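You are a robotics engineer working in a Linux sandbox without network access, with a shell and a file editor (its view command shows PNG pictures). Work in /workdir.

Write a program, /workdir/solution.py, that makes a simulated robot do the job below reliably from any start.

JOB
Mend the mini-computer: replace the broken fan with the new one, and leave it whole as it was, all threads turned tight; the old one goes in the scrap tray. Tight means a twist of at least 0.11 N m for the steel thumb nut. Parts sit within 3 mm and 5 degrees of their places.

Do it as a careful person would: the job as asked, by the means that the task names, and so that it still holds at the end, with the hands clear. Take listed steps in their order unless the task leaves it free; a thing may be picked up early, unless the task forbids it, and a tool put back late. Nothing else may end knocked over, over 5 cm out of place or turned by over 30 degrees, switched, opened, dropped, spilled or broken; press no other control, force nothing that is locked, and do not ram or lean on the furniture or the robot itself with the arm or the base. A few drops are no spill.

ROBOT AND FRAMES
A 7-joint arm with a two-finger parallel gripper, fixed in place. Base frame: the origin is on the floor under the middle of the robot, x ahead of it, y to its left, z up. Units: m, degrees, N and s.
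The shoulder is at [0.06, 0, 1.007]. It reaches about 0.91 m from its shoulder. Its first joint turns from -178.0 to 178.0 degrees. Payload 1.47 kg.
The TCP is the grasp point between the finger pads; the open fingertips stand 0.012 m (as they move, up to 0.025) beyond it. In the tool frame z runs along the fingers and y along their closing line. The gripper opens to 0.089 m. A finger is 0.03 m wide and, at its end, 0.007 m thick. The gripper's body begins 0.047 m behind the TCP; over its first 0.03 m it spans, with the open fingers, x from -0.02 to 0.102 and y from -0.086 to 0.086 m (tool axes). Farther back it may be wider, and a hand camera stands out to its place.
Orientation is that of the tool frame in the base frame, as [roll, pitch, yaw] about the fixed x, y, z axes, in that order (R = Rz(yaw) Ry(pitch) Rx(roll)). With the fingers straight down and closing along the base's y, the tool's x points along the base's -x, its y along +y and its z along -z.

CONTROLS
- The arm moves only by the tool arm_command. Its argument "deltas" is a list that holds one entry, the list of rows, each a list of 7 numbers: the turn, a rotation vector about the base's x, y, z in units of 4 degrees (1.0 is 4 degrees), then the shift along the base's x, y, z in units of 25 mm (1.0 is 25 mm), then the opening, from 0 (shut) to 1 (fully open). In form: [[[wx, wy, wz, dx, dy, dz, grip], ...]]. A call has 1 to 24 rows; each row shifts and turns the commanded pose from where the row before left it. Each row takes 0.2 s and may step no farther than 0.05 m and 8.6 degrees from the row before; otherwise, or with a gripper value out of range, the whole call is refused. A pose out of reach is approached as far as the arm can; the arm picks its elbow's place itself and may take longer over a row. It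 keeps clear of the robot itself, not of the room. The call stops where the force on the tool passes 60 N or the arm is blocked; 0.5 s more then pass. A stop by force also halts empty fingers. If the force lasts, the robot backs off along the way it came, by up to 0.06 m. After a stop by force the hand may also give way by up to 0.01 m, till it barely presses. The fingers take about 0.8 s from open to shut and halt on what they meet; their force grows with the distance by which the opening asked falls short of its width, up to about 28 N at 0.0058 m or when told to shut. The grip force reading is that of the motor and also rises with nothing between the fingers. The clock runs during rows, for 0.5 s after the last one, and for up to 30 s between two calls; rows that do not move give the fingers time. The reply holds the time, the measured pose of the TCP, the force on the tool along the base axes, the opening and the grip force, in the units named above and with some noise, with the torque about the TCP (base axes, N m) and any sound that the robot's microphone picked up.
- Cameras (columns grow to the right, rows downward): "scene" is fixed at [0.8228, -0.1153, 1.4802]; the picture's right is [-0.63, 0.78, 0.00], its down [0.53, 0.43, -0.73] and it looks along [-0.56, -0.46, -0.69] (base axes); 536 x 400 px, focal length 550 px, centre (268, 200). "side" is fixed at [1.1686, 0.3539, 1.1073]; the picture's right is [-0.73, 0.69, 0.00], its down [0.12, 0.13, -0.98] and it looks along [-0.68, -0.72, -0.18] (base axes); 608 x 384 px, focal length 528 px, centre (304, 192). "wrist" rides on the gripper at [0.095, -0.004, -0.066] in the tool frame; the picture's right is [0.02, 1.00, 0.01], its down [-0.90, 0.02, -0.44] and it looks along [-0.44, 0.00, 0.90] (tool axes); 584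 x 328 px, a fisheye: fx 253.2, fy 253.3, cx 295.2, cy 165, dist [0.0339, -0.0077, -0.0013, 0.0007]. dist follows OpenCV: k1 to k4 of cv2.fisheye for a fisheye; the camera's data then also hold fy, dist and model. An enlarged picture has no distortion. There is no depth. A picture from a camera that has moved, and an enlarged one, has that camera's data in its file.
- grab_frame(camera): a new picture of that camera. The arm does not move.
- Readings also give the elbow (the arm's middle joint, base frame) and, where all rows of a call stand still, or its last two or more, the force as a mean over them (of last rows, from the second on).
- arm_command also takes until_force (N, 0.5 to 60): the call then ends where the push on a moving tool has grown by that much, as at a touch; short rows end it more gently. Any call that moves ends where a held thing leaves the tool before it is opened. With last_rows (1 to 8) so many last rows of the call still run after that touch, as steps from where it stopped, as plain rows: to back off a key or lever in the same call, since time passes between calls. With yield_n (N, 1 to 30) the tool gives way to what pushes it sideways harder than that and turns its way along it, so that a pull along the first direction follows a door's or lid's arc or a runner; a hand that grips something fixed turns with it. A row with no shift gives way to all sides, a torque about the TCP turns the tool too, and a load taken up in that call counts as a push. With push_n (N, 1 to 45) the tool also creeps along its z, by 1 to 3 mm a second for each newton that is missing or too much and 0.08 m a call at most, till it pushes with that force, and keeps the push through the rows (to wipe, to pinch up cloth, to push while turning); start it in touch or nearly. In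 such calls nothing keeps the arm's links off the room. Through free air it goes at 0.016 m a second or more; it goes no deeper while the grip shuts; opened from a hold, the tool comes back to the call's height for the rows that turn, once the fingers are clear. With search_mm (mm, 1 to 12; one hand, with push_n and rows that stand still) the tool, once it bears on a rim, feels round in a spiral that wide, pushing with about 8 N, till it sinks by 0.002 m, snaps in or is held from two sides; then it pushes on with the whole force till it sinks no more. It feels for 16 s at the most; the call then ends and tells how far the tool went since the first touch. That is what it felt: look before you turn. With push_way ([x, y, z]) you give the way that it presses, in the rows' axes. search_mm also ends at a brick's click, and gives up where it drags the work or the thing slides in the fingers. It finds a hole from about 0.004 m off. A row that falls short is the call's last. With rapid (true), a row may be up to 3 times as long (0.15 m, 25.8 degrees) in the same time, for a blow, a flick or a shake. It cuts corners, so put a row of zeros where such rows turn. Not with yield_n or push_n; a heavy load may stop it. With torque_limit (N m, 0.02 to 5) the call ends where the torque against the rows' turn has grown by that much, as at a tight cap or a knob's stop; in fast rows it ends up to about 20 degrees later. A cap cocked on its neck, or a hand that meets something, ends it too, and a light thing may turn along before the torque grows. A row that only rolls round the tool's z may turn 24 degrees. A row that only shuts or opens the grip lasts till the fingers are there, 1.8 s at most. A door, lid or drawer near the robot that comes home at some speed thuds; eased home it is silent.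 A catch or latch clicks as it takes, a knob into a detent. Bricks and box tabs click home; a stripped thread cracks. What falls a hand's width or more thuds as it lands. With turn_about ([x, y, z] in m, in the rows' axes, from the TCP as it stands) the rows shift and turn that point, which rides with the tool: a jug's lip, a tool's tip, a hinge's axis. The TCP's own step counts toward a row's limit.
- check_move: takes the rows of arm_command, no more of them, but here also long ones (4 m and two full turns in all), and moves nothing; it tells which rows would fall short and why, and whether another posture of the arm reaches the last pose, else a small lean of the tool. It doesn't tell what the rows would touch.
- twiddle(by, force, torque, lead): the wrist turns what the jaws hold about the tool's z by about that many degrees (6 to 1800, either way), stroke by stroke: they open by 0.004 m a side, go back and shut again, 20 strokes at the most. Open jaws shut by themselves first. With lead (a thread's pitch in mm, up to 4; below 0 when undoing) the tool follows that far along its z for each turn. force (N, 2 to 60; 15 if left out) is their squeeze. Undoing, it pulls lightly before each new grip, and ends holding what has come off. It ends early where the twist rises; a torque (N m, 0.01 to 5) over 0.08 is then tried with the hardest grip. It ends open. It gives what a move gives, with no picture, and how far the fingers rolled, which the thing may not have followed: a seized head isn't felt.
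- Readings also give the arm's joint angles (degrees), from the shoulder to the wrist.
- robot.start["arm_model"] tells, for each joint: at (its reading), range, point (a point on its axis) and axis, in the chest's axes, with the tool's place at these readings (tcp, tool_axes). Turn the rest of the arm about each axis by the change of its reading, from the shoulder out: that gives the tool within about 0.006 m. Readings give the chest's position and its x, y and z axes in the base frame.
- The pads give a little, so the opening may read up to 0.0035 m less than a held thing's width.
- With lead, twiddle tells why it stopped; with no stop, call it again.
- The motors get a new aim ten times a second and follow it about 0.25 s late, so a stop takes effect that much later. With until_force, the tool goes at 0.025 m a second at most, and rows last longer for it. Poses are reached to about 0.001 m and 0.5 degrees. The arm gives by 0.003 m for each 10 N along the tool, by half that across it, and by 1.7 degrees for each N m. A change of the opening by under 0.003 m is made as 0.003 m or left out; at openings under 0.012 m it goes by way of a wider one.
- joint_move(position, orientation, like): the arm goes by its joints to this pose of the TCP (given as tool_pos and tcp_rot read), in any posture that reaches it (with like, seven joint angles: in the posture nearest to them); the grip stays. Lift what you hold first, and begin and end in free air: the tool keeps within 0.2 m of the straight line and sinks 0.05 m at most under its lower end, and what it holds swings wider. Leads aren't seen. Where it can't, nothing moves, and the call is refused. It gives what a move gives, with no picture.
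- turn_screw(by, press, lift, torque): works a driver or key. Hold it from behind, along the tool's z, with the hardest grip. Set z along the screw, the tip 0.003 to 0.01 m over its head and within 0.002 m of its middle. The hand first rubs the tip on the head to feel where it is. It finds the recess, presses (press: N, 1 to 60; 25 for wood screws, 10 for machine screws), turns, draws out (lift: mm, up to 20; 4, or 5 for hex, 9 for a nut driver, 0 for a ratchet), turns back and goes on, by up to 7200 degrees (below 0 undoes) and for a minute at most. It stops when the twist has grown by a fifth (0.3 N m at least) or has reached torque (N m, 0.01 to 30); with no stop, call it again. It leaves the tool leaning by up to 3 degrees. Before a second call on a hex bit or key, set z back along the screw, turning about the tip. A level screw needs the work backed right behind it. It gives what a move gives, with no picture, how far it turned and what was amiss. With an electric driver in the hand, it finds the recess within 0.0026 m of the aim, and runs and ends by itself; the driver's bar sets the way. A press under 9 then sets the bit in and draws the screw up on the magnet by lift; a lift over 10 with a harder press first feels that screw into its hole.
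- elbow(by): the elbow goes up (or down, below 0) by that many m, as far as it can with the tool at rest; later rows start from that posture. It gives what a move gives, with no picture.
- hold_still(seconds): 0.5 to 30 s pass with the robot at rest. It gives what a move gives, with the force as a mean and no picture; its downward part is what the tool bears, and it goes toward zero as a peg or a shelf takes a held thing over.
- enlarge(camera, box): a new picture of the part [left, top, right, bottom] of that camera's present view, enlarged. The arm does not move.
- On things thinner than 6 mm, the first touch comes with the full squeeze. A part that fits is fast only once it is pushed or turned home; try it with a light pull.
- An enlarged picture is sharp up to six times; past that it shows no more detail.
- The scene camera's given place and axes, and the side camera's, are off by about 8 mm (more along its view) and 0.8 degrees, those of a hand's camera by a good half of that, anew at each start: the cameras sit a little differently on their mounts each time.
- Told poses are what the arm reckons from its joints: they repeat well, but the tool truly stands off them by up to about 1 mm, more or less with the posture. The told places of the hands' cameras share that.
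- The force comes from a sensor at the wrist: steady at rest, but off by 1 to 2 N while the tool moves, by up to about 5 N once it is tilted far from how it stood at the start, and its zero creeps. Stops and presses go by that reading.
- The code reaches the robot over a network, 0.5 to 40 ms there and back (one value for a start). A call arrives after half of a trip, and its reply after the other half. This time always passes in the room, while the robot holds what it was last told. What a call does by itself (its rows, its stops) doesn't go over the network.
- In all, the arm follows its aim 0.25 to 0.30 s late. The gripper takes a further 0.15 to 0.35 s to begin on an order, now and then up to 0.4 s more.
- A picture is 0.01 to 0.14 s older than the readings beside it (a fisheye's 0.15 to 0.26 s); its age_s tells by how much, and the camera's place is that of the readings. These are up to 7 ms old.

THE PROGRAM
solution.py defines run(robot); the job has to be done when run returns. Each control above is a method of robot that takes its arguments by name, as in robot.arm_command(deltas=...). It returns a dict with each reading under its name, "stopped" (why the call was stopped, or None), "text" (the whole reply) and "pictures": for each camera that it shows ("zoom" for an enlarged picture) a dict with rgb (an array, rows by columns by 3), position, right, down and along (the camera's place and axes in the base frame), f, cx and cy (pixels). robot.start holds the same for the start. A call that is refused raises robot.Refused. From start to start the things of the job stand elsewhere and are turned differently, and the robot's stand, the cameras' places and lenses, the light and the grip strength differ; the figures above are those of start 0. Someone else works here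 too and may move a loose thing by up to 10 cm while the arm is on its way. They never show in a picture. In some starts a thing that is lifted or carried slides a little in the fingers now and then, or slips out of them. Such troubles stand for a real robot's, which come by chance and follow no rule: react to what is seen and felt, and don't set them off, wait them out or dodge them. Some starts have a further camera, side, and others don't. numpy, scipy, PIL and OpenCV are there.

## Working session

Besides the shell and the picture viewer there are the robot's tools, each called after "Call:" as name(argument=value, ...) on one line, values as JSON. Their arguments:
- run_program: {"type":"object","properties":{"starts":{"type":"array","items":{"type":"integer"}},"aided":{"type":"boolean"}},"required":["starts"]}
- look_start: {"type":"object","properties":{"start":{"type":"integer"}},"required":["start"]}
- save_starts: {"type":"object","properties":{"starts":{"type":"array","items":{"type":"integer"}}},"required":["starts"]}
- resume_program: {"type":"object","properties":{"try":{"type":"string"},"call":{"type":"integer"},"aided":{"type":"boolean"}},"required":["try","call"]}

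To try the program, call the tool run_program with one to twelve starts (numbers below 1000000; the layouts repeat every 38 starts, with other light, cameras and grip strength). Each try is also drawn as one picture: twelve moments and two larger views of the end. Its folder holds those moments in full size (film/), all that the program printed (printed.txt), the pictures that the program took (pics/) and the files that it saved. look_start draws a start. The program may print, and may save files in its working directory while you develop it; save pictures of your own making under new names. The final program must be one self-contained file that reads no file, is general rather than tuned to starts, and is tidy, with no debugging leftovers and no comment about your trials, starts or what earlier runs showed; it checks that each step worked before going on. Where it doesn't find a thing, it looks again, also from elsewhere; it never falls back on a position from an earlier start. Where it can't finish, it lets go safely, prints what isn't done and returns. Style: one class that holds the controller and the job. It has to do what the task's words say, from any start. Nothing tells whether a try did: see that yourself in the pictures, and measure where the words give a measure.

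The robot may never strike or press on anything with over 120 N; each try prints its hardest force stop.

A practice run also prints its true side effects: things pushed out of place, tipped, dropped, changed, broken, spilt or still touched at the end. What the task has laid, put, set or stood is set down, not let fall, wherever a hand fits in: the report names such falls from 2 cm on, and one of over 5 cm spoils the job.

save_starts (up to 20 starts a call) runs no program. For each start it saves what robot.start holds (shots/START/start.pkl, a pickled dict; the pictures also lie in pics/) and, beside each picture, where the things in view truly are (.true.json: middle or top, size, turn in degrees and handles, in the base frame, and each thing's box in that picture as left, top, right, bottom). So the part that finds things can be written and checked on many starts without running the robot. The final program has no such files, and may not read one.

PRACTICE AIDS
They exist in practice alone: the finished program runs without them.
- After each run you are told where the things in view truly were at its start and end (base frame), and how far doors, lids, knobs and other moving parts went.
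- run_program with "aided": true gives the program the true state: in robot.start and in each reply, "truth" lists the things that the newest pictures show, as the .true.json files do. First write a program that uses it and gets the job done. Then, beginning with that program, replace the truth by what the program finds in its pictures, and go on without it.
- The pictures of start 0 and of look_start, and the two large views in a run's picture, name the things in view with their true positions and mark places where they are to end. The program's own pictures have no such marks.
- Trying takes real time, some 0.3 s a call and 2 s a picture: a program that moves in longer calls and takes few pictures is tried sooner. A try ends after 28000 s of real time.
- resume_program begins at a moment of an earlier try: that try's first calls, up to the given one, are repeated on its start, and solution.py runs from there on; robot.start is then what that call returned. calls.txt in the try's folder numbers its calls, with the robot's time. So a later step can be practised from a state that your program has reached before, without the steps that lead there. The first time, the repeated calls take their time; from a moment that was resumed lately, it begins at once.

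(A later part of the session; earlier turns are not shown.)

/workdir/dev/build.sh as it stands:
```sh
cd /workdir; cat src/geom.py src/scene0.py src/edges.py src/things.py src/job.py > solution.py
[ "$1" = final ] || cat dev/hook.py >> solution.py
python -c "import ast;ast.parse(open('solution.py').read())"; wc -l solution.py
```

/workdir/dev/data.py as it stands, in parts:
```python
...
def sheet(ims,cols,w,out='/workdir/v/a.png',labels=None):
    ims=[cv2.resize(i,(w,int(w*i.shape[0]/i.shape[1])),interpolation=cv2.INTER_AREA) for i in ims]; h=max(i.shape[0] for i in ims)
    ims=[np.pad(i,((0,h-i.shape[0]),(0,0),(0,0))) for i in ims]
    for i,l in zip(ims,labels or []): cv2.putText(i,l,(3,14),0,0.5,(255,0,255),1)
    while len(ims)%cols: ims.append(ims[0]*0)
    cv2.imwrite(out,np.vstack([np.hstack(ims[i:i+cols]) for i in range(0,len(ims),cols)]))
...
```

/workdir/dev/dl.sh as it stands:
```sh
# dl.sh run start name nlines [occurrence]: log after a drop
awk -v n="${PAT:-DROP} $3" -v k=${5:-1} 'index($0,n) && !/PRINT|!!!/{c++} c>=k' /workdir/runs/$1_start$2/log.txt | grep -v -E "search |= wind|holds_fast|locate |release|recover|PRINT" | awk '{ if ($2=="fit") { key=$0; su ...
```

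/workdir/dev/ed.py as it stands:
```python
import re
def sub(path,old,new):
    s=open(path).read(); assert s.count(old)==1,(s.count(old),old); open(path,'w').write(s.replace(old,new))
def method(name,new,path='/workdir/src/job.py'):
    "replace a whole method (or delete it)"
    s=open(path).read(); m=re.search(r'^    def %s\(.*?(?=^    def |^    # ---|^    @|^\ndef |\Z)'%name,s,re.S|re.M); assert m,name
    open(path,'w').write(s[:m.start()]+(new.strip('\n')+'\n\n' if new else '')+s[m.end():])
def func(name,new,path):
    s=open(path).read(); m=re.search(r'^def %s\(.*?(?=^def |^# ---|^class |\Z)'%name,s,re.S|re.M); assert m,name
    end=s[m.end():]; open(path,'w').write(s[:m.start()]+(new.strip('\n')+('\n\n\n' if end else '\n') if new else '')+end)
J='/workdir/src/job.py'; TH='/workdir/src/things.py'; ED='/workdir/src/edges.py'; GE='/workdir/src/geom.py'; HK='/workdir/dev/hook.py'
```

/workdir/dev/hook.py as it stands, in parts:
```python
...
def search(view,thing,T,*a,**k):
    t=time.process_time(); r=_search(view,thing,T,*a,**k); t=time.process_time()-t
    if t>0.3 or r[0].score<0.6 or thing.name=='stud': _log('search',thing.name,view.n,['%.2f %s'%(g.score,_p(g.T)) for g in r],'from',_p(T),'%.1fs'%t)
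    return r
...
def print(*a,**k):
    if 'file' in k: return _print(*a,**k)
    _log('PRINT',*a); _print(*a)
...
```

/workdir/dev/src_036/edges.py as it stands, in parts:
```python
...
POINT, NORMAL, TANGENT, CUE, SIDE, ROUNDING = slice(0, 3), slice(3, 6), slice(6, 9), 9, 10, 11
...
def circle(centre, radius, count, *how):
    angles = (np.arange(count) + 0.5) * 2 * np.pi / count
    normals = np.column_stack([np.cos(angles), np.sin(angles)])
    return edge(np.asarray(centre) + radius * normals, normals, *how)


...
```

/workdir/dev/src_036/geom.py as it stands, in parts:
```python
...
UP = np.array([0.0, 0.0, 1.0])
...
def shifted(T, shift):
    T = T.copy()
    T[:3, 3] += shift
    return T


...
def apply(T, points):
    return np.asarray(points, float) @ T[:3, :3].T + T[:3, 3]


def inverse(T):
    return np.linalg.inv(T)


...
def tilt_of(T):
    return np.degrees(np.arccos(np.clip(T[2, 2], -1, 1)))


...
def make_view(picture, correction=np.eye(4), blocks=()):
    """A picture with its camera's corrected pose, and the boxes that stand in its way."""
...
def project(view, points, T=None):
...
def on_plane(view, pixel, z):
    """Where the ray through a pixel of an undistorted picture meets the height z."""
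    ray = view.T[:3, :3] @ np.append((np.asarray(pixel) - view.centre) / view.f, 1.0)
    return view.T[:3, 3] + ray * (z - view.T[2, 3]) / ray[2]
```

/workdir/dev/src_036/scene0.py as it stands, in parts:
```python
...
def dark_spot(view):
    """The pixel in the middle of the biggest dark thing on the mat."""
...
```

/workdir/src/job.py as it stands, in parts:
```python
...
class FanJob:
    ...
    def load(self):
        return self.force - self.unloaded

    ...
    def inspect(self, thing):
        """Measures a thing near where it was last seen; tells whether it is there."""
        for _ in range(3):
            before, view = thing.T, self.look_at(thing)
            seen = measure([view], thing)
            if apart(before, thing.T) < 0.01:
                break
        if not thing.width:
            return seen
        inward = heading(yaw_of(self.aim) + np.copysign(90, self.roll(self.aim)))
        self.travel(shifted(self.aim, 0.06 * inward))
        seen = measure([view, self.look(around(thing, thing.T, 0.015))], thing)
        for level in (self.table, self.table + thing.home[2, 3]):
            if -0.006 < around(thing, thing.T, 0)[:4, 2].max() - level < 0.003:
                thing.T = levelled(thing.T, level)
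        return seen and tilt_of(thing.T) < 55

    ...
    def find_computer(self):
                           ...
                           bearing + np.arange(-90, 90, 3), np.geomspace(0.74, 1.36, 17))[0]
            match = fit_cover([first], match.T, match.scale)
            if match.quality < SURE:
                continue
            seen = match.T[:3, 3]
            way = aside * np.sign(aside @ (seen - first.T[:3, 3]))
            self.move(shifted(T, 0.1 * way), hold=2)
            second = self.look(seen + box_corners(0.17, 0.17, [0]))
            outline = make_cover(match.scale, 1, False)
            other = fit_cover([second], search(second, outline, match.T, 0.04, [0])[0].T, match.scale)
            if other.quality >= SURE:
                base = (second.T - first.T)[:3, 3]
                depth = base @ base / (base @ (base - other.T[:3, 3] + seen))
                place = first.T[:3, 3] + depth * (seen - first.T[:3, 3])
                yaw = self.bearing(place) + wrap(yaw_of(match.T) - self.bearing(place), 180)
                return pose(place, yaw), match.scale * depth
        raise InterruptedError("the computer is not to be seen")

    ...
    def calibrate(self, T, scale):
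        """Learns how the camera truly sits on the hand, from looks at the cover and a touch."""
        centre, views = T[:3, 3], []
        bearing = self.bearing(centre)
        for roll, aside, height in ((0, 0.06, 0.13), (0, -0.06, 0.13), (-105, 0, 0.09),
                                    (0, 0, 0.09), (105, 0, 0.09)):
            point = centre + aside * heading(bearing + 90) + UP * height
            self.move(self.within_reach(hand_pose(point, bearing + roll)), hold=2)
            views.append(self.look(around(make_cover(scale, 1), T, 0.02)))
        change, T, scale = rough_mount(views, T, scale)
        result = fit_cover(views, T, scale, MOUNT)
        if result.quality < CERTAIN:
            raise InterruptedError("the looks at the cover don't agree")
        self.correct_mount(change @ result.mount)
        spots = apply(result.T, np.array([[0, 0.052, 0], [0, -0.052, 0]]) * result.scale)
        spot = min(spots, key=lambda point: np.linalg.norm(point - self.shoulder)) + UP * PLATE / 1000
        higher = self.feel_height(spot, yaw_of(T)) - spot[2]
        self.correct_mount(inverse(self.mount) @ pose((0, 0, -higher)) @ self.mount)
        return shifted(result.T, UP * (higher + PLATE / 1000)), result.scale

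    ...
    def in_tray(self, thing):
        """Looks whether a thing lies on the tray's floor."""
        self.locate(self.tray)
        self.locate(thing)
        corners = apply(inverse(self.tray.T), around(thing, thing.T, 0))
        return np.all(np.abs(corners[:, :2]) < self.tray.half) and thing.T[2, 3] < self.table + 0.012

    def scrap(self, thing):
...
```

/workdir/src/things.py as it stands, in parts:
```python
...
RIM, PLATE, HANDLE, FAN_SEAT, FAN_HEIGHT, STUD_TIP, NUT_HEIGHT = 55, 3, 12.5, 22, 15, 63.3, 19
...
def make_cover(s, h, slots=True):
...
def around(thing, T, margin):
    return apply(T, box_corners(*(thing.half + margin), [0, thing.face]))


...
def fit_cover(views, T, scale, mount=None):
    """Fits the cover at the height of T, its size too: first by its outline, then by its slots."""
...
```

View /workdir/v/a.png

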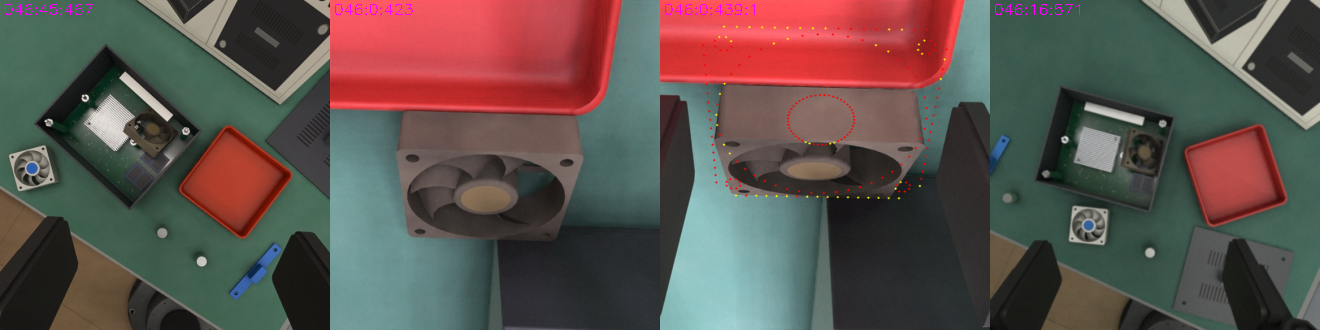

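```bash
cd /workdir && cat > /tmp/e.py <<'EOF'
exec(open('/workdir/dev/ed.py').read())
sub(J,'''        for level in (self.table, self.table + thing.home[2, 3]):
            if -0.006 < around(thing, thing.T, 0)[:4, 2].max() - level < 0.003:
''','''        highest = around(thing, thing.T, 0)[:4, 2].max()
        for level in (self.table, self.table + thing.home[2, 3]):
            if -0.006 < highest - level < 0.003 and tilt_of(thing.T) < 10:
''')
EOF
python /tmp/e.py; sh dev/build.sh final; awk 'length>100{print FILENAME":"FNR": "$0}' src/*.py; grep -E "left the tool|PRINT" runs/046_start16/log.txt | head -3 | cut -c1-200; PAT="left the" sh dev/dl.sh 046 16 tool 60 | grep -v "settle\|q0.[0-5]" | head -24; grep -hE "fit clamp \[[0-9]+, " runs/03[0-5]_start*/log.txt | grep "tilt 0" | grep -oE " t[0-9.]+\)" | tr -d 't)' | sort -n | tail -5
```

```text
1745 solution.py
src/edges.py:24:     shape[:, :2], shape[:, 2], shape[:, 3:5], shape[:, CUE:] = points, z, normals, (cue, side, rounding)
src/job.py:448:         """Lowers the held thing till it rests, giving way to a chamfer; tells the gap that is left."""
src/job.py:577:             self.now = self.robot.joint_move(position=T[:3, 3].tolist(), orientation=angles.tolist(),
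src/job.py:591:             other = fit_cover([second], search(second, outline, match.T, 0.04, [0])[0].T, match.scale)
src/job.py:631:         spot = min(spots, key=lambda point: np.linalg.norm(point - self.shoulder)) + UP * PLATE / 1000
src/job.py:917:         return np.all(np.abs(corners[:, :2]) < self.tray.half) and thing.T[2, 3] < self.table + 0.012
 301.2    ## 193 arm_command None stopped in row 4: the held thing left the tool; the commanded pose is now the measured one [0.5134, -0.4997, 0.7592] [-0.2, 0.0, 0.1] 0.0
 302.3    !!! put_aside InterruptedError('stopped in row 4: the held thing left the tool; the commanded pose is now the measured one')
 302.3  PRINT Disturbed: stopped in row 4: the held thing left the tool; the commanded pose is now the measured one
 301.2 ## 193 arm_command None stopped in row 4: the held thing left the tool; the commanded pose is now the measured one [0.5134, -0.4997, 0.7592] [-0.2, 0.0, 0.1] 
 302.3 !!! put_aside ('stopped in row 4: the held thing left the tool; the commanded pose is now the measured one')
 307.6 remove_nut nut 
 313.4 fit cover [201] q0.92 n356 (400.4 -619.8 744.1 y8.2) TRUE d[-0.4 -0.2 -0.1] dy -0.2 tilt 0
 316.9 fit cover [201, 205] q0.92 n678 (400.3 -619.9 743.8 y8.1 t0.2) TRUE d[-0.3 -0.1 0.2] dy -0.1 tilt 0
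 316.9 find nut 
 327.6 fit nut [214] q0.93 n114 (513.5 -499.7 692.9 y0.0) TRUE d[-0.5 -0.3 0.1] dy -5.0 tilt 0
 333.5 fit nut [214, 221] q0.94 n234 (513.2 -499.2 692.0 y0.0) TRUE d[-0.2 -0.8 1.] dy -5.0 tilt 0
 333.5 put_aside nut 
 338.4 fit nut [227] q0.93 n113 (513.4 -499.8 692.9 y0.0) TRUE d[-0.4 -0.2 0.1] dy -5.0 tilt 0
 343.2 fit nut [227, 233] q0.94 n234 (513.1 -499.2 692.0 y0.0) TRUE d[-0.1 -0.8 1.] dy -5.0 tilt 0
 343.2 remove_nut nut 
 348.1 fit cover [237] q0.91 n350 (400.5 -619.8 744.1 y8.2) TRUE d[-0.5 -0.2 -0.1] dy -0.2 tilt 0
 350.6 fit cover [237, 240] q0.91 n673 (399.9 -620.0 743.1 y8.1 t0.2) TRUE d[0.1 -0. 0.9] dy -0.1 tilt 0
 355.3 fit nut [243] q0.94 n104 (343.4 -679.9 746.9 y8.1) TRUE d[-0.4 -1.1 1.1] dy -4.1 tilt 0
 357.8 fit nut [243, 246] q0.94 n219 (343.3 -680.3 748.1 y8.1) TRUE d[-0.3 -0.7 -0.1] dy -4.1 tilt 0
 357.8 centre_on nut 1 
 380.6 fit nut [257, 262] q0.83 n201 (343.4 -680.2 746.9 y8.1) TRUE d[-0.4 -0.8 1.1] dy -4.1 tilt 0
 380.6 unscrew nut 
 384.2 = close_on nut tool (345.3 -676.0 780.1 y-115.4 t12.0) F[-0.01 0.19 0.1] w14.7
 402.7 = close_on nut tool (345.7 -675.5 780.1 y-115.5 t12.0) F[0.06 -0.05 0.08] w14.7
 423.9 = close_on nut tool (346.0 -675.6 781.3 y-115.5 t12.0) F[0.3 0.35 0.4] w14.5
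 443.5 = close_on nut tool (345.7 -675.9 780.9 y-115.3 t12.0) F[0.31 -0.27 0.26] w14.5
 462.0 = close_on nut tool (345.8 -675.7 780.9 y-115.4 t12.1) F[-0.12 0.12 0.1] w14.7
 5.5
 5.8
 5.9
 6.5
 6.7
```

```bash
cd /workdir && cat > /tmp/e.py <<'EOF'
exec(open('/workdir/dev/ed.py').read())
sub(ED,'''    shape[:, :2], shape[:, 2], shape[:, 3:5], shape[:, CUE:] = points, z, normals, (cue, side, rounding)
    shape[:, TANGENT] = np.cross(UP, shape[:, NORMAL])
''','''    shape[:, :2], shape[:, 2], shape[:, 3:5] = points, z, normals
    shape[:, TANGENT], shape[:, CUE:] = np.cross(UP, shape[:, NORMAL]), (cue, side, rounding)
''')
sub(J,"giving way to a chamfer; tells the gap that is left.","giving way to a chamfer; tells the gap left.")
sub(J,'''            self.now = self.robot.joint_move(position=T[:3, 3].tolist(), orientation=angles.tolist(),
                                             like=[float(bearing), 10, 0, 90, 0, 50, 0])
''','''            self.now = self.robot.joint_move(
                position=T[:3, 3].tolist(), orientation=angles.tolist(),
                like=[float(bearing), 10, 0, 90, 0, 50, 0])
''')
sub(J,'''            outline = make_cover(match.scale, 1, False)
            other = fit_cover([second], search(second, outline, match.T, 0.04, [0])[0].T, match.scale)
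''','''            other = search(second, make_cover(match.scale, 1, False), match.T, 0.04, [0])[0]
            other = fit_cover([second], other.T, match.scale)
''')
sub(J,'''        spots = apply(result.T, np.array([[0, 0.052, 0], [0, -0.052, 0]]) * result.scale)
        spot = min(spots, key=lambda point: np.linalg.norm(point - self.shoulder)) + UP * PLATE / 1000
''','''        top = shifted(result.T, UP * PLATE / 1000)
        spots = apply(top, np.array([[0, 0.052, 0], [0, -0.052, 0]]) * result.scale)
        spot = min(spots, key=self.distance)
''')
sub(J,"return shifted(result.T, UP * (higher + PLATE / 1000)), result.scale","return shifted(top, UP * higher), result.scale")
sub(J,'''        corners = apply(inverse(self.tray.T), around(thing, thing.T, 0))
        return np.all(np.abs(corners[:, :2]) < self.tray.half) and thing.T[2, 3] < self.table + 0.012
''','''        corners = apply(inverse(self.tray.T), around(thing, thing.T, 0))[:, :2]
        return np.all(np.abs(corners) < self.tray.half) and thing.T[2, 3] < self.table + 0.012
''')
EOF
python /tmp/e.py; sh dev/build.sh; python dev/lint.py; cat dev/sum.py
```

```text
1838 solution.py
no such attr set()
long lines []
# sum.py RUN.. : one line per try: snap force, twists, stereo errors, case drift
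import sys,glob,re,numpy as np
for run in sys.argv[1:]:
  for d in sorted(glob.glob(f'/workdir/runs/{run}_*'),key=lambda d:int(d.split('start')[1])):
    L=open(d+'/log.txt').read().split('\n'); T='\n'.join(L)
    snap=[re.findall(r'\[([^\]]*)\] [\d.]+$',l)[0].split(',')[2] for l in L if '##' in l and 'snap' in l]
    snd=[l.split()[4] for l in L if '## ' in l and 'REACH' not in l and l.split()[4]!='None']
    tw=re.findall(r'turn_hard nut -> ([-\d.]+)',T)
    gaps=re.findall(r'= lower_onto \S+ \S+ \S+ \S+ \S+ ([\d.]+) -> ([-\d.]+)',T)
    st=[]
    for l in L:
        m=re.search(r'fit (\D+) \[\d+, \d+\] q([\d.]+) .* t([\d.]+)\) d .*TRUE d\[(.*?)\]',l)
        if m and m[1]!='nut' and float(m[3])>0: st.append((abs(float(m[4].split()[2])),float(m[3]),float(m[2]),m[1]))
    print(d.split('/')[-1],'snap',snap,snd,'tw',' '.join(t[1:4] for t in tw),'gaps',' '.join('%.0f'%(float(g)*1000) for a,g in gaps),'feel',T.count('= feel_in'),'find',T.count(' find '),'| dz',max(st)[::3] if st else '','t',max(s[1] for s in st) if st else '','q',min((s[2],s[3]) for s in st) if st else '')
```

Call:
run_program(starts=[45,107,113,76,103,79,80,81,84,85], aided=true)

```text
start 45: the program ran to its end; ended at 1314 s after 877 calls; force stops 0; side effects: none; picture: runs/047_start45/film.png
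truly, at the start (base frame, m): new fan middle [0.545, -0.432, 0.68], turned -45.0 degrees; vented cover middle [0.451, -0.55, 0.737], turned 167.0 degrees; steel thumb nut middle [0.533, -0.511, 0.738], turned 167.0 degrees; steel thumb nut middle [0.368, -0.59, 0.738], turned 167.0 degrees; scrap top [0.267, -0.567, 0.676], turned 172.0 degrees; mini computer middle [0.451, -0.55, 0.703], turned 167.0 degrees; scrap tray middle [0.267, -0.567, 0.684], turned 172.0 degrees
truly, at the end (base frame, m): new fan middle [0.471, -0.552, 0.701], turned -103.0 degrees; vented cover middle [0.45, -0.547, 0.737], turned 168.0 degrees; steel thumb nut middle [0.532, -0.507, 0.738], turned -148.0 degrees; steel thumb nut middle [0.368, -0.587, 0.738], turned -142.0 degrees; broken fan middle [0.268, -0.566, 0.683], turned 83.0 degrees; scrap top [0.267, -0.567, 0.676], turned 172.0 degrees; mini computer middle [0.45, -0.547, 0.703], turned 167.0 degrees; scrap tray middle [0.267, -0.567, 0.684], turned 172.0 degrees; leaflet middle [0.445, -0.821, 0.796], turned 173.0 degrees
Done.
t 1313.7 calls 877

start 107: the program ran to its end; ended at 1562 s after 976 calls; force stops 0; side effects: none; picture: runs/047_start107/film.png
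truly, at the start (base frame, m): new fan middle [0.293, -0.521, 0.67], turned 1.0 degrees; vented cover middle [0.239, -0.682, 0.73], turned -166.0 degrees; steel thumb nut middle [0.293, -0.611, 0.731], turned -56.0 degrees; steel thumb nut middle [0.186, -0.753, 0.731], turned -14.0 degrees; scrap top [0.017, -0.67, 0.666], turned -140.0 degrees
truly, at the end (base frame, m): new fan middle [0.26, -0.678, 0.691], turned 104.0 degrees; vented cover middle [0.24, -0.684, 0.73], turned -166.0 degrees; steel thumb nut middle [0.294, -0.613, 0.73], turned 116.0 degrees; steel thumb nut middle [0.185, -0.754, 0.73], turned -9.0 degrees; broken fan middle [0.016, -0.669, 0.673], turned -50.0 degrees; scrap top [0.017, -0.67, 0.666], turned -140.0 degrees; mini computer middle [0.239, -0.683, 0.694], turned -166.0 degrees; leaflet middle [0.206, -0.934, 0.787], turned 161.0 degrees; scrap tray middle [0.017, -0.67, 0.674], turned -140.0 degrees
Done.
t 1562.2 calls 976

start 113: the program ran to its end; ended at 1832 s after 1082 calls; force stops 0; side effects: none; picture: runs/047_start113/film.png
truly, at the start (base frame, m): new fan middle [0.161, -0.533, 0.671], turned 62.0 degrees; vented cover middle [0.502, -0.559, 0.731], turned -160.0 degrees; steel thumb nut middle [0.546, -0.486, 0.732], turned 25.0 degrees; steel thumb nut middle [0.458, -0.633, 0.732], turned -140.0 degrees; scrap top [0.316, -0.619, 0.667], turned 121.0 degrees; black plug middle [0.018, -0.442, 0.67], turned -85.0 degrees; white plug middle [0.0, -0.571, 0.669], turned -138.0 degrees; scrap tray middle [0.316, -0.619, 0.675], turned 121.0 degrees; mini computer middle [0.502, -0.559, 0.695], turned -160.0 degrees
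truly, at the end (base frame, m): new fan middle [0.52, -0.554, 0.693], turned -160.0 degrees; vented cover middle [0.5, -0.56, 0.731], turned -160.0 degrees; steel thumb nut middle [0.546, -0.488, 0.731], turned -80.0 degrees; steel thumb nut middle [0.455, -0.634, 0.731], turned -70.0 degrees; broken fan middle [0.315, -0.619, 0.675], turned 121.0 degrees; scrap top [0.316, -0.619, 0.667], turned 121.0 degrees; mini computer middle [0.501, -0.561, 0.695], turned -160.0 degrees; scrap tray middle [0.316, -0.619, 0.675], turned 121.0 degrees; leaflet middle [0.456, -0.854, 0.789], turned -180.0 degrees
Disturbed: stopped in row 1: the held thing left the tool; the commanded pose is now the measured one
Done.
t 1831.7 calls 1082

start 76: the program ran to its end; ended at 1230 s after 852 calls; force stops 0; side effects: none; picture: runs/047_start76/film.png
truly, at the start (base frame, m): new fan middle [0.436, -0.435, 0.732], turned 69.0 degrees; vented cover middle [0.358, -0.54, 0.79], turned 162.0 degrees; steel thumb nut middle [0.438, -0.51, 0.791], turned -126.0 degrees; steel thumb nut middle [0.279, -0.57, 0.79], turned 162.0 degrees; scrap top [0.145, -0.576, 0.728], turned 162.0 degrees; mini computer middle [0.358, -0.54, 0.755], turned 162.0 degrees; scrap tray middle [0.145, -0.576, 0.736], turned 162.0 degrees; white plug middle [-0.016, -0.491, 0.73], turned -38.0 degrees; black plug middle [-0.076, -0.388, 0.731], turned -91.0 degrees; leaflet middle [0.425, -0.78, 0.849], turned 176.0 degrees
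truly, at the end (base frame, m): new fan middle [0.377, -0.545, 0.753], turned -18.0 degrees; vented cover middle [0.359, -0.54, 0.79], turned 162.0 degrees; steel thumb nut middle [0.438, -0.509, 0.79], turned -26.0 degrees; steel thumb nut middle [0.279, -0.57, 0.79], turned -23.0 degrees; broken fan middle [0.145, -0.575, 0.736], turned 72.0 degrees; scrap top [0.145, -0.576, 0.728], turned 162.0 degrees; mini computer middle [0.358, -0.539, 0.755], turned 162.0 degrees; scrap tray middle [0.145, -0.576, 0.736], turned 162.0 degrees; leaflet middle [0.425, -0.78, 0.849], turned 176.0 degrees; white plug middle [-0.016, -0.491, 0.73], turned -38.0 degrees; black plug middle [-0.076, -0.388, 0.731], turned -91.0 degrees
Done.
t 1229.6 calls 852

start 103: the program ran to its end; ended at 1205 s after 817 calls; force stops 0; side effects: none; picture: runs/047_start103/film.png
truly, at the start (base frame, m): new fan middle [0.099, -0.48, 0.766], turned -15.0 degrees; vented cover middle [0.327, -0.597, 0.829], turned 165.0 degrees; steel thumb nut middle [0.418, -0.558, 0.83], turned 165.0 degrees; steel thumb nut middle [0.236, -0.637, 0.83], turned 165.0 degrees; scrap top [0.132, -0.635, 0.762], turned 98.0 degrees; mini computer middle [0.327, -0.597, 0.791], turned 165.0 degrees
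truly, at the end (base frame, m): new fan middle [0.349, -0.603, 0.789], turned 75.0 degrees; vented cover middle [0.326, -0.597, 0.829], turned 166.0 degrees; steel thumb nut middle [0.417, -0.556, 0.83], turned -93.0 degrees; steel thumb nut middle [0.236, -0.637, 0.83], turned -55.0 degrees; broken fan middle [0.131, -0.633, 0.77], turned 99.0 degrees; scrap top [0.132, -0.635, 0.762], turned 98.0 degrees; mini computer middle [0.326, -0.596, 0.791], turned 165.0 degrees; scrap tray middle [0.132, -0.635, 0.77], turned 98.0 degrees; leaflet middle [0.31, -0.881, 0.887], turned -177.0 degrees
Done.
t 1204.7 calls 817

start 79: the program ran to its end; ended at 1280 s after 904 calls; force stops 0; side effects: none; picture: runs/047_start79/film.png
truly, at the start (base frame, m): new fan middle [0.163, -0.367, 0.686], turned -69.0 degrees; vented cover middle [0.33, -0.533, 0.74], turned 169.0 degrees; steel thumb nut middle [0.413, -0.489, 0.741], turned 68.0 degrees; steel thumb nut middle [0.248, -0.577, 0.741], turned 84.0 degrees; scrap top [0.123, -0.492, 0.683], turned 161.0 degrees; mini computer middle [0.33, -0.533, 0.708], turned 169.0 degrees; scrap tray middle [0.123, -0.492, 0.692], turned 161.0 degrees
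truly, at the end (base frame, m): new fan middle [0.351, -0.534, 0.705], turned -10.0 degrees; vented cover middle [0.329, -0.53, 0.74], turned 170.0 degrees; steel thumb nut middle [0.412, -0.485, 0.74], turned -90.0 degrees; steel thumb nut middle [0.248, -0.574, 0.74], turned -77.0 degrees; broken fan middle [0.123, -0.49, 0.69], turned 71.0 degrees; scrap top [0.123, -0.492, 0.683], turned 161.0 degrees; mini computer middle [0.33, -0.53, 0.708], turned 170.0 degrees; scrap tray middle [0.123, -0.492, 0.692], turned 161.0 degrees; leaflet middle [0.284, -0.819, 0.803], turned 164.0 degrees; white plug middle [-0.056, -0.396, 0.684], turned -70.0 degrees
Disturbed: stopped in row 5: the held thing left the tool; the commanded pose is now the measured one
Done.
t 1280.0 calls 904

start 80: the program ran to its end; ended at 1419 s after 994 calls; force stops 0; side effects: mc case was pushed out of place; picture: runs/047_start80/film.png
truly, at the start (base frame, m): new fan middle [0.17, -0.416, 0.744], turned -31.0 degrees; vented cover middle [0.318, -0.571, 0.797], turned -177.0 degrees; steel thumb nut middle [0.383, -0.513, 0.798], turned -177.0 degrees; steel thumb nut middle [0.253, -0.629, 0.799], turned 21.0 degrees; scrap top [0.128, -0.607, 0.741], turned 125.0 degrees
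truly, at the end (base frame, m): new fan middle [0.353, -0.501, 0.763], turned 107.0 degrees; vented cover middle [0.334, -0.508, 0.797], turned -163.0 degrees; steel thumb nut middle [0.383, -0.435, 0.798], turned 106.0 degrees; steel thumb nut middle [0.285, -0.579, 0.798], turned 127.0 degrees; broken fan middle [0.127, -0.605, 0.748], turned 125.0 degrees; scrap top [0.128, -0.607, 0.741], turned 125.0 degrees; mini computer middle [0.334, -0.507, 0.766], turned -163.0 degrees; scrap tray middle [0.128, -0.607, 0.75], turned 125.0 degrees; leaflet middle [0.374, -0.827, 0.864], turned -179.0 degrees; white plug middle [-0.106, -0.529, 0.742], turned -34.0 degrees
Disturbed: something lies where the nut was to go
Disturbed: the nut is stuck
Disturbed: the cover is not to be seen
Disturbed: stopped in row 10: the held thing left the tool; the commanded pose is now the measured one
Done.
t 1419.3 calls 994

start 81: the program ran to its end; ended at 1295 s after 886 calls; force stops 0; side effects: none; picture: runs/047_start81/film.png
truly, at the start (base frame, m): new fan middle [0.17, -0.387, 0.705], turned 138.0 degrees; vented cover middle [0.254, -0.532, 0.765], turned 169.0 degrees; steel thumb nut middle [0.327, -0.493, 0.766], turned 169.0 degrees; steel thumb nut middle [0.18, -0.57, 0.766], turned 169.0 degrees; scrap top [0.013, -0.479, 0.701], turned -86.0 degrees; mini computer middle [0.254, -0.532, 0.729], turned 169.0 degrees; scrap tray middle [0.013, -0.479, 0.709], turned -86.0 degrees
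truly, at the end (base frame, m): new fan middle [0.272, -0.534, 0.727], turned 169.0 degrees; vented cover middle [0.254, -0.532, 0.765], turned 169.0 degrees; steel thumb nut middle [0.327, -0.493, 0.766], turned -27.0 degrees; steel thumb nut middle [0.18, -0.569, 0.766], turned -57.0 degrees; broken fan middle [0.012, -0.48, 0.709], turned 94.0 degrees; scrap top [0.013, -0.479, 0.701], turned -86.0 degrees; mini computer middle [0.253, -0.531, 0.729], turned 169.0 degrees; leaflet middle [0.246, -0.764, 0.821], turned 173.0 degrees; scrap tray middle [0.013, -0.479, 0.709], turned -86.0 degrees
Done.
t 1295.1 calls 886

start 84: the program ran to its end; ended at 1358 s after 929 calls; force stops 0; side effects: none; picture: runs/047_start84/film.png
truly, at the start (base frame, m): new fan middle [0.065, -0.358, 0.788], turned -106.0 degrees; vented cover middle [0.317, -0.501, 0.852], turned -170.0 degrees; steel thumb nut middle [0.383, -0.428, 0.853], turned -170.0 degrees; steel thumb nut middle [0.251, -0.575, 0.853], turned -170.0 degrees; scrap top [0.128, -0.547, 0.785], turned -87.0 degrees; mini computer middle [0.317, -0.501, 0.814], turned -170.0 degrees; scrap tray middle [0.128, -0.547, 0.794], turned -87.0 degrees
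truly, at the end (base frame, m): new fan middle [0.339, -0.497, 0.812], turned 10.0 degrees; vented cover middle [0.315, -0.502, 0.852], turned -169.0 degrees; steel thumb nut middle [0.381, -0.426, 0.853], turned -40.0 degrees; steel thumb nut middle [0.252, -0.576, 0.853], turned -67.0 degrees; broken fan middle [0.132, -0.557, 0.793], turned 115.0 degrees; scrap top [0.128, -0.547, 0.785], turned -87.0 degrees; mini computer middle [0.316, -0.501, 0.814], turned -169.0 degrees; scrap tray middle [0.128, -0.547, 0.794], turned -87.0 degrees; leaflet middle [0.202, -0.816, 0.92], turned -168.0 degrees
Disturbed: the computer is not to be seen
Done.
t 1357.5 calls 929

start 85: the program ran to its end; ended at 1471 s after 1000 calls; force stops 0; side effects: none; picture: runs/047_start85/film.png
truly, at the start (base frame, m): new fan middle [0.446, -0.233, 0.783], turned -25.0 degrees; vented cover middle [0.613, -0.257, 0.842], turned -125.0 degrees; steel thumb nut middle [0.608, -0.162, 0.843], turned -125.0 degrees; steel thumb nut middle [0.618, -0.351, 0.843], turned -125.0 degrees; scrap top [0.428, -0.492, 0.78], turned -158.0 degrees; black plug middle [0.081, -0.442, 0.782], turned -52.0 degrees; white plug middle [0.115, -0.542, 0.782], turned -95.0 degrees; scrap tray middle [0.428, -0.492, 0.789], turned -158.0 degrees
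truly, at the end (base frame, m): new fan middle [0.623, -0.237, 0.805], turned 145.0 degrees; vented cover middle [0.611, -0.254, 0.842], turned -125.0 degrees; steel thumb nut middle [0.604, -0.16, 0.843], turned 105.0 degrees; steel thumb nut middle [0.617, -0.349, 0.843], turned 103.0 degrees; broken fan middle [0.428, -0.491, 0.788], turned 111.0 degrees; scrap top [0.428, -0.492, 0.78], turned -158.0 degrees; mini computer middle [0.61, -0.255, 0.807], turned -125.0 degrees; leaflet middle [0.828, -0.482, 0.914], turned -156.0 degrees; scrap tray middle [0.428, -0.492, 0.789], turned -158.0 degrees
Disturbed: the new fan doesn't sit in its place
Done.
t 1471.4 calls 1000
```

```bash
cd /workdir; python dev/sum.py 047 | cut -c1-150; PAT="= holds_fast" ; awk '/put_aside nut/{c=1} c' runs/047_start80/log.txt | grep -vE "= wind|holds_fast|search|close_on|settle" | sed -E 's/ +/ /g; s/\) d \[[^]]*\]/)/; s/ corr .*//' | cut -c1-200 | head -44
```

```text
047_start45 snap [' 14.0'] ['pop', 'snap'] tw .22 .22 gaps -1 -1 0 0 0 -0 1 0 4 4 feel 0 find 1 | dz (0.9, 'cover') t 5.0 q (0.84, 'clamp')
047_start76 snap [' 1.0'] ['pop', 'snap'] tw .17 .19 gaps -0 -1 0 0 -0 -0 6 0 4 4 feel 1 find 1 | dz (1.4, 'cover') t 0.5 q (0.86, 'clamp')
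047_start79 snap [' 25.4'] ['pop', 'snap'] tw .21 .19 gaps -1 -1 0 0 -1 -1 0 -0 4 4 feel 0 find 2 | dz (14.9, 'broken fan') t 21.5 q (0.78, 'clamp')
047_start80 snap [' -0.6'] ['pop', 'snap'] tw .19 .17 gaps 52 -1 -1 0 0 0 0 -1 -1 -0 3 3 feel 0 find 5 | dz (2.0, 'cover') t 3.4 q (0.25, 'cover')
047_start81 snap [' 8.5'] ['pop', 'snap'] tw .18 .18 gaps -1 -1 0 0 -1 4 -0 -0 3 3 feel 1 find 1 | dz (0.8, 'clamp') t 0.8 q (0.85, 'clamp')
047_start84 snap [' 11.3'] ['pop', 'snap'] tw .24 .23 gaps -2 -1 -0 -0 0 -0 1 0 5 5 feel 0 find 2 | dz (1.5, 'broken fan') t 7.8 q (0.19, 'broken fan'
047_start85 snap [' 13.1'] ['pop', 'snap'] tw .22 .23 gaps -1 -1 -0 -0 0 -1 -1 -1 1 -0 4 4 feel 0 find 1 | dz (2.6, 'new fan') t 6.8 q (0.76, 'clamp')
047_start103 snap [' 12.6'] ['pop', 'snap'] tw .27 .23 gaps -1 -1 -1 -0 -1 -0 1 0 3 4 feel 0 find 1 | dz (1.3, 'clamp') t 6.7 q (0.77, 'clamp')
047_start107 snap [' 31.6'] ['pop', 'snap'] tw .17 .18 .19 gaps -1 -1 -0 -0 -0 -1 0 1 4 5 feel 0 find 1 | dz (1.2, 'cover') t 2.0 q (0.78, 'clamp')
047_start113 snap [' 25.3'] ['pop', 'snap'] tw .17 .17 .18 .19 gaps -1 -0 0 -0 -0 1 -0 6 6 feel 0 find 2 | dz (1.8, 'cover') t 2.1 q (0.87, 'clamp')
 141.1 put_aside nut 
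 141.1 = parking_place cover -> (518.2 -482.4 737.1 y3.1 t0.0)
 141.1 = parking_place nut (518.2 -482.4 738.5 y3.1 t89.9) -> (374.2 -434.4 737.1 y3.1 t0.0)
 149.4 fit nut [111] q0.65 n67 (381.6 -438.0 792.0 y3.1 t11.2) TRUE d[-1.6 -0. -2. ] dyaw 164.9 tilt 0
 149.4 fit nut [111] q0.97 n104 (379.5 -437.7 788.8 y3.2 t0.7) TRUE d[ 0.5 -0.3 1.2] dyaw 164.8 tilt 0
 149.4 = check_hold view111 -> None in_hand [ -1.05 -0.04 -27.31 0.52 1.7 -0. ]
 151.2 = lower_onto (374.2 -434.4 737.1 y3.1 t0.0) 0.0060 -> 0.0522 tool (379.4 -437.5 816.7 y3.2 t3.0) F[-0.5 -0.6 -8.3] Tq[0.22, 0.03, 0.02] w15.2 ff28
 151.2 !!! put_aside InterruptedError('something lies where the nut was to go')
 151.2 PRINT Disturbed: something lies where the nut was to go
 151.2 recover 
 158.5 release 0.7894 
 164.9 !!! lift InterruptedError('the nut is stuck')
 164.9 PRINT Disturbed: the nut is stuck
 164.9 recover 
 169.9 remove_nut nut 
 169.9 locate cover 
 175.8 fit cover [129] q0.09 n34 (319.3 -570.4 786.7 y2.8 t0.0) TRUE d[13.7 61.4 0.3] dyaw 14.2 tilt 0
 175.8 fit cover [129] q0.23 n71 (336.2 -510.4 786.7 y11.3 t0.0) TRUE d[-3.2 1.4 0.3] dyaw 5.7 tilt 0
 178.3 fit cover [129] q0.09 n34 (319.3 -570.4 786.7 y2.8 t0.0) TRUE d[13.7 61.4 0.3] dyaw 14.2 tilt 0
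 178.3 fit cover [129] q0.23 n71 (336.2 -510.4 786.7 y11.3 t0.0) TRUE d[-3.2 1.4 0.3] dyaw 5.7 tilt 0
 178.3 fit cover [129, 132] q0.25 n148 (335.1 -508.5 785.0 y12.8 t3.4) TRUE d[-2.1 -0.5 2. ] dyaw 4.2 tilt 0
 178.3 find cover 
 224.2 !!! find InterruptedError('the cover is not to be seen')
 224.2 PRINT Disturbed: the cover is not to be seen
 224.2 recover 
 228.9 remove_nut nut 
 228.9 locate cover 
 228.9 find cover 
 231.5 fit cover [168] q0.42 n166 (324.0 -511.3 773.4 y17.3 t15.8) TRUE d[ 9. 2.3 13.6] dyaw -0.3 tilt 0
 231.5 fit cover [168] q1.00 n400 (332.8 -508.7 786.8 y17.2 t0.0) TRUE d[ 0.2 -0.3 0.2] dyaw -0.2 tilt 0
 231.5 fit cover [168] q1.00 n400 (332.8 -508.7 786.9 y17.2 t0.0) TRUE d[ 0.2 -0.3 0.1] dyaw -0.2 tilt 0
 231.5 fit cover [168] q0.29 n116 (342.4 -497.9 761.0 y18.1 t3.6) TRUE d[ -9.4 -11.1 26. ] dyaw -1.1 tilt 0
 231.5 fit cover [168] q0.29 n114 (324.3 -502.2 756.5 y16.6 t3.3) TRUE d[ 8.7 -6.8 30.5] dyaw 0.4 tilt 0
 231.5 fit cover [168] q0.30 n114 (330.3 -510.3 772.4 y15.4 t19.6) TRUE d[ 2.7 1.3 14.6] dyaw 1.6 tilt 0
 231.5 fit cover [168] q0.25 n97 (346.3 -507.5 757.6 y14.3 t6.9) TRUE d[-13.3 -1.5 29.4] dyaw 2.7 tilt 0
 231.5 fit cover [168] q0.33 n128 (345.5 -508.7 764.6 y16.3 t5.2) TRUE d[-12.5 -0.3 22.4] dyaw 0.7 tilt 0
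 231.5 fit cover [168] q0.40 n150 (319.6 -512.9 771.7 y17.7 t22.3) TRUE d[13.4 3.9 15.3] dyaw -0.7 tilt 0
 231.5 fit cover [168] q0.28 n109 (341.9 -495.3 755.3 y16.9 t0.9) TRUE d[ -8.9 -13.7 31.7] dyaw 0.1 tilt 0
 231.5 fit cover [168] q0.32 n116 (333.6 -501.2 771.9 y18.5 t30.4) TRUE d[-0.6 -7.8 15.1] dyaw -1.5 tilt 0
 231.5 fit cover [168] q0.27 n104 (329.6 -505.7 771.7 y16.6 t27.1) TRUE d[ 3.4 -3.3 15.3] dyaw 0.4 tilt 0
 231.5 fit cover [168] q0.30 n113 (329.0 -507.9 774.9 y20.9 t23.3) TRUE d[ 4. -1.1 12.1] dyaw -3.9 tilt 0
 231.5 fit cover [168] q0.38 n146 (331.3 -510.0 778.9 y14.5 t18.5) TRUE d[1.7 1. 8.1] dyaw 2.5 tilt 0
 231.5 fit cover [168] q0.47 n176 (332.9 -510.2 779.1 y16.7 t16.9) TRUE d[0.1 1.2 7.9] dyaw 0.3 tilt 0
 231.5 fit cover [168] q1.00 n400 (332.8 -508.6 786.7 y17.1 t0.2) TRUE d[ 0.2 -0.4 0.3] dyaw -0.1 tilt 0
```

```bash
cd /workdir && awk '/unscrew nut/{c=1} c' runs/047_start80/log.txt | grep -E "holds_fast|close_on|take_up|wind nut 2|settle" | sed -E 's/ +/ /g; s/ err \[[^]]*\]//' | cut -c1-170 | awk '$1<142' | tail -14; for s in 84; do head -12 runs/047_start$s/log.txt | sed -E 's/ +/ /g; s/\) d \[[^]]*\]/)/' | cut -c1-190; done
```

```text
 130.8 = settle (383.1 -512.8 820.4 y-165.8 t0.0) -> None F[ 0.16 -0.18 -0.24]
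 132.6 = close_on nut -> None tool (383.3 -512.5 820.8 y-166.0 t0.2) F[ 0.25 -0.59 -0.19] Tq[-0.1, 0.06, 0.01] w15.2 ff28
 135.7 = wind nut 216 0.0000 -> False tool (383.1 -513.3 823.8 y50.3 t0.1) F[-1.8 0.7 4.4] Tq[0.17, 0.06, 0.0] w15.2 ff28
 141.1 = holds_fast -> False tool (383.0 -513.1 823.8 y50.1 t0.1) F[-0.49 -2.43 -1.52] Tq[0.03, 0.01, 0.0] w15.2 ff28
 141.1 = take_up nut -> None in_hand [ 0.22 0. -30.42 0. 0.1 0. ]
 0.0 survey 
 4.3 search cover 4 ['0.73 (210.1 -809.4 784.2 y-178.9 t0.0)'] from (75.1 -821.9 784.2 y0.0 t0.0) 0.9s
 4.3 fit cover [4] q0.41 n47 (208.8 -809.9 784.2 y-179.9 t0.0) TRUE d[108.2 308.9 55.8] dyaw 9.9 tilt 0
 4.3 fit cover [4] q0.19 n72 (209.2 -809.9 784.2 y179.6 t0.0) TRUE d[107.8 308.9 55.8] dyaw 10.4 tilt 0
 8.3 search cover 8 ['0.77 (282.6 -995.7 784.2 y11.7 t0.0)'] from (275.1 -818.2 784.2 y0.0 t0.0) 1.0s
 8.3 fit cover [8] q0.54 n60 (283.2 -996.5 784.2 y11.9 t0.0) TRUE d[ 33.8 495.5 55.8] dyaw -1.9 tilt 0
 8.3 fit cover [8] q0.21 n73 (282.7 -996.6 784.2 y11.9 t0.0) TRUE d[ 34.3 495.6 55.8] dyaw -1.9 tilt 0
 12.6 search cover 12 ['0.69 (7.6 -928.1 784.2 y-87.6 t0.0)'] from (-124.9 -825.6 784.2 y0.0 t0.0) 0.9s
 12.6 fit cover [12] q0.43 n37 (6.9 -928.2 784.2 y-87.6 t0.0) TRUE d[310.1 427.2 55.8] dyaw -82.4 tilt 0
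 12.6 fit cover [12] q0.13 n46 (7.4 -928.6 784.2 y-87.6 t0.0) TRUE d[309.6 427.6 55.8] dyaw -82.4 tilt 0
 18.0 search cover 16 ['0.81 (345.0 -737.1 784.2 y9.0 t0.0)'] from (475.0 -814.6 784.2 y0.0 t0.0) 1.0s
 18.0 fit cover [16] q0.54 n62 (343.8 -735.4 784.2 y12.2 t0.0) TRUE d[-26.8 234.4 55.8] dyaw -2.2 tilt 0
```

```bash
cd /workdir && ls runs/047_start84/pics | head -3; python - <<'EOF'
exec(open('/workdir/dev/data.py').read())
import glob
ims=[]
for f in sorted(glob.glob('/workdir/runs/047_start84/pics/*scene*.png'))[:3]:
    im=cv2.imread(f); p=dark_spot(SimpleNamespace(rgb=np.ascontiguousarray(im[:,:,::-1]))); print(f,p)
    if p is not None: cv2.circle(im,tuple(int(x) for x in p),8,(255,0,255),2)
    ims.append(im)
sheet(ims,3,440)
EOF
python - <<'EOF'
import glob,re
out=[]
for d in sorted(glob.glob('/workdir/runs/0[34]*')):
    try: L=open(d+'/log.txt').read().split('\n')
    except: continue
    z=None
    for i,l in enumerate(L):
        m=re.search(r'close_on nut .*tool \(\S+ \S+ (\S+)',l)
        if m: z=float(m[1])
        m=re.search(r'wind nut (216|96) 0.0000 .*tool \(\S+ \S+ (\S+).*F\[(.*?)\]',l)
        if m and abs(float(m[2])-z)>1.6: out.append((d[14:],l.split()[0],round(float(m[2])-z,1),m[3].split()[2]))
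print(len(out),out[:30])
EOF
PAT="lower_onto" sh dev/dl.sh 047 85 "" 16 6 | grep -v settle
```

```text
000_scene.json
000_scene.png
000_side.json
/workdir/runs/047_start84/pics/000_scene.png (np.int64(473), np.int64(312))
/workdir/runs/047_start84/pics/001_scene.png (np.int64(473), np.int64(312))
/workdir/runs/047_start84/pics/028_scene.png (np.int64(300), np.int64(226))
1 [('047_start80', '135.7', 3.0, '4.4')]
 794.2 = lower_onto (623.6 -238.4 797.5 y54.7) 0.0120 -> -0.0009 tool (630.4 -228.1 821.9 y54.8 t0.1) F[-0.2 -0.5 -0.6] w60.0
 803.9 fit new fan [549] q0.45 n89 (624.8 -233.1 797.5 y61.4) TRUE d[1.2 2.1 0.5] dy -2.4 tilt 7
 806.4 fit new fan [549, 552] q1.00 n392 (624.3 -231.0 800.6 y59.0 t6.8) TRUE d[1.7 -0. -2.6] dy 0.0 tilt 7
 809.2 fit case [555] q0.97 n189 (610.1 -255.9 775.7 y55.0) TRUE d[0.9 -0.1 0.3] dy -0.0 tilt 0
 809.2 = in_place new fan -> False tool (610.2 -255.7 923.5 y54.8 t0.2) F[0.05 0.27 -0.63] w88.9 ff0
 809.2 !!! install ("the new fan doesn't sit in its place")
 813.0 install new fan 
 815.4 fit new fan [560] q1.00 n196 (624.4 -230.9 800.6 y59.0 t6.8) TRUE d[1.6 -0.1 -2.6] dy 0.0 tilt 7
 817.9 fit new fan [560, 563] q1.00 n391 (624.2 -231.3 799.9 y59.0 t6.7) TRUE d[1.8 0.3 -1.9] dy 0.0 tilt 7
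 820.6 fit case [566] q0.96 n187 (610.4 -256.0 775.7 y55.0) TRUE d[0.6 -0. 0.3] dy -0.0 tilt 0
 820.6 = in_place new fan -> False tool (609.6 -254.6 924.3 y54.8) F[-0.03 0.23 -0.64] w88.9 ff0
 820.6 put_aside new fan 
 823.2 fit new fan [569] q1.00 n196 (624.1 -231.3 799.9 y59.0 t6.7) TRUE d[1.9 0.3 -1.9] dy -0.0 tilt 7
 825.7 fit new fan [569, 572] q1.00 n390 (624.3 -231.1 800.4 y59.0 t6.7) TRUE d[1.7 0.1 -2.4] dy 0.0 tilt 7
 825.7 = parking_place new fan None -> (436.2 -224.9 775.7 y55.0)
 825.7 pick new fan (436.2 -224.9 775.7 y55.0) 
```

View /workdir/v/a.png

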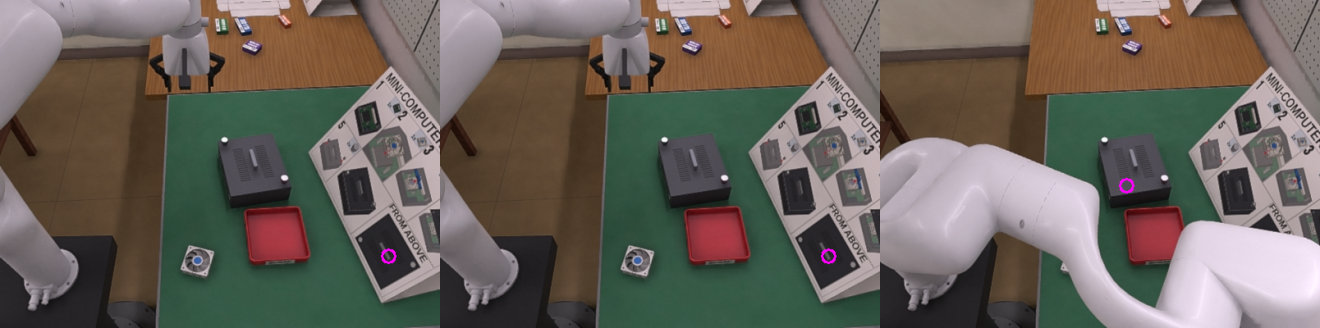

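```bash
cd /workdir && cat > dev/dark.py <<'EOF'
exec(open('/workdir/dev/data.py').read())
import glob,json
def scenes():
    seen={}
    for d in glob.glob('/workdir/shots/*')+glob.glob('/workdir/runs/*'):
        s=int(d.split('start')[-1].split('/')[-1]); f=d+'/pics/000_scene.png'
        if s not in seen and os.path.exists(f): seen[s]=f
    for s,f in sorted(seen.items()):
        p=json.load(open(f[:-3]+'json')); p['rgb']=cv2.imread(f)[:,:,::-1]
        st=pickle.load(open(f'/workdir/shots/{s%38}/start.pkl','rb'))
        if 'position' not in p: p={**st['pictures']['scene'],'rgb':p['rgb']}
        tr=[t for g in glob.glob(f'/workdir/shots/{s%38}/pics/*.true.json') for t in (lambda x:x['things'] if isinstance(x,dict) else x)(json.load(open(g))) if t['name'] in('mini computer','vented cover')][0]
        yield s,make_view(p),np.array(tr['centre']),st
if __name__=='__main__':
  import os
  rows=[]
  for s,v,c,st in scenes():
    lv=st['tool_pos'][2]-0.25; p=dark_spot(v)
    rows.append((s,np.linalg.norm((on_plane(v,v.centre,lv)-c)[:2]),np.linalg.norm(project(v,c)-v.centre),9 if p is None else np.linalg.norm((on_plane(v,p,lv)-c)[:2]),np.hypot(c[0]-.06,c[1])))
  r=np.array(rows); print(len(r)); np.set_printoptions(precision=3,suppress=True)
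  print(np.percentile(r[:,1:],[0,50,90,100],axis=0)); print(r[r[:,3]>0.12])
EOF
python dev/dark.py; head -c 400 runs/047_start84/pics/000_scene.json
```

```text
60
[[  0.012   7.577   0.003   0.503]
 [  0.186  76.709   0.037   0.625]
 [  0.257 111.084   0.073   0.705]
 [  0.354 142.398   0.397   0.713]]
[[84.     0.082 36.151  0.397  0.563]]
{"position": [-0.309, -0.4197, 1.6215], "right": [-0.0068, -1.0, 0.0], "down": [-0.7824, 0.0053, -0.6227], "along": [0.6227, -0.0042, -0.7824], "f": 460.8, "cx": 268.0, "cy": 200.0, "age_s": 0.096}
```

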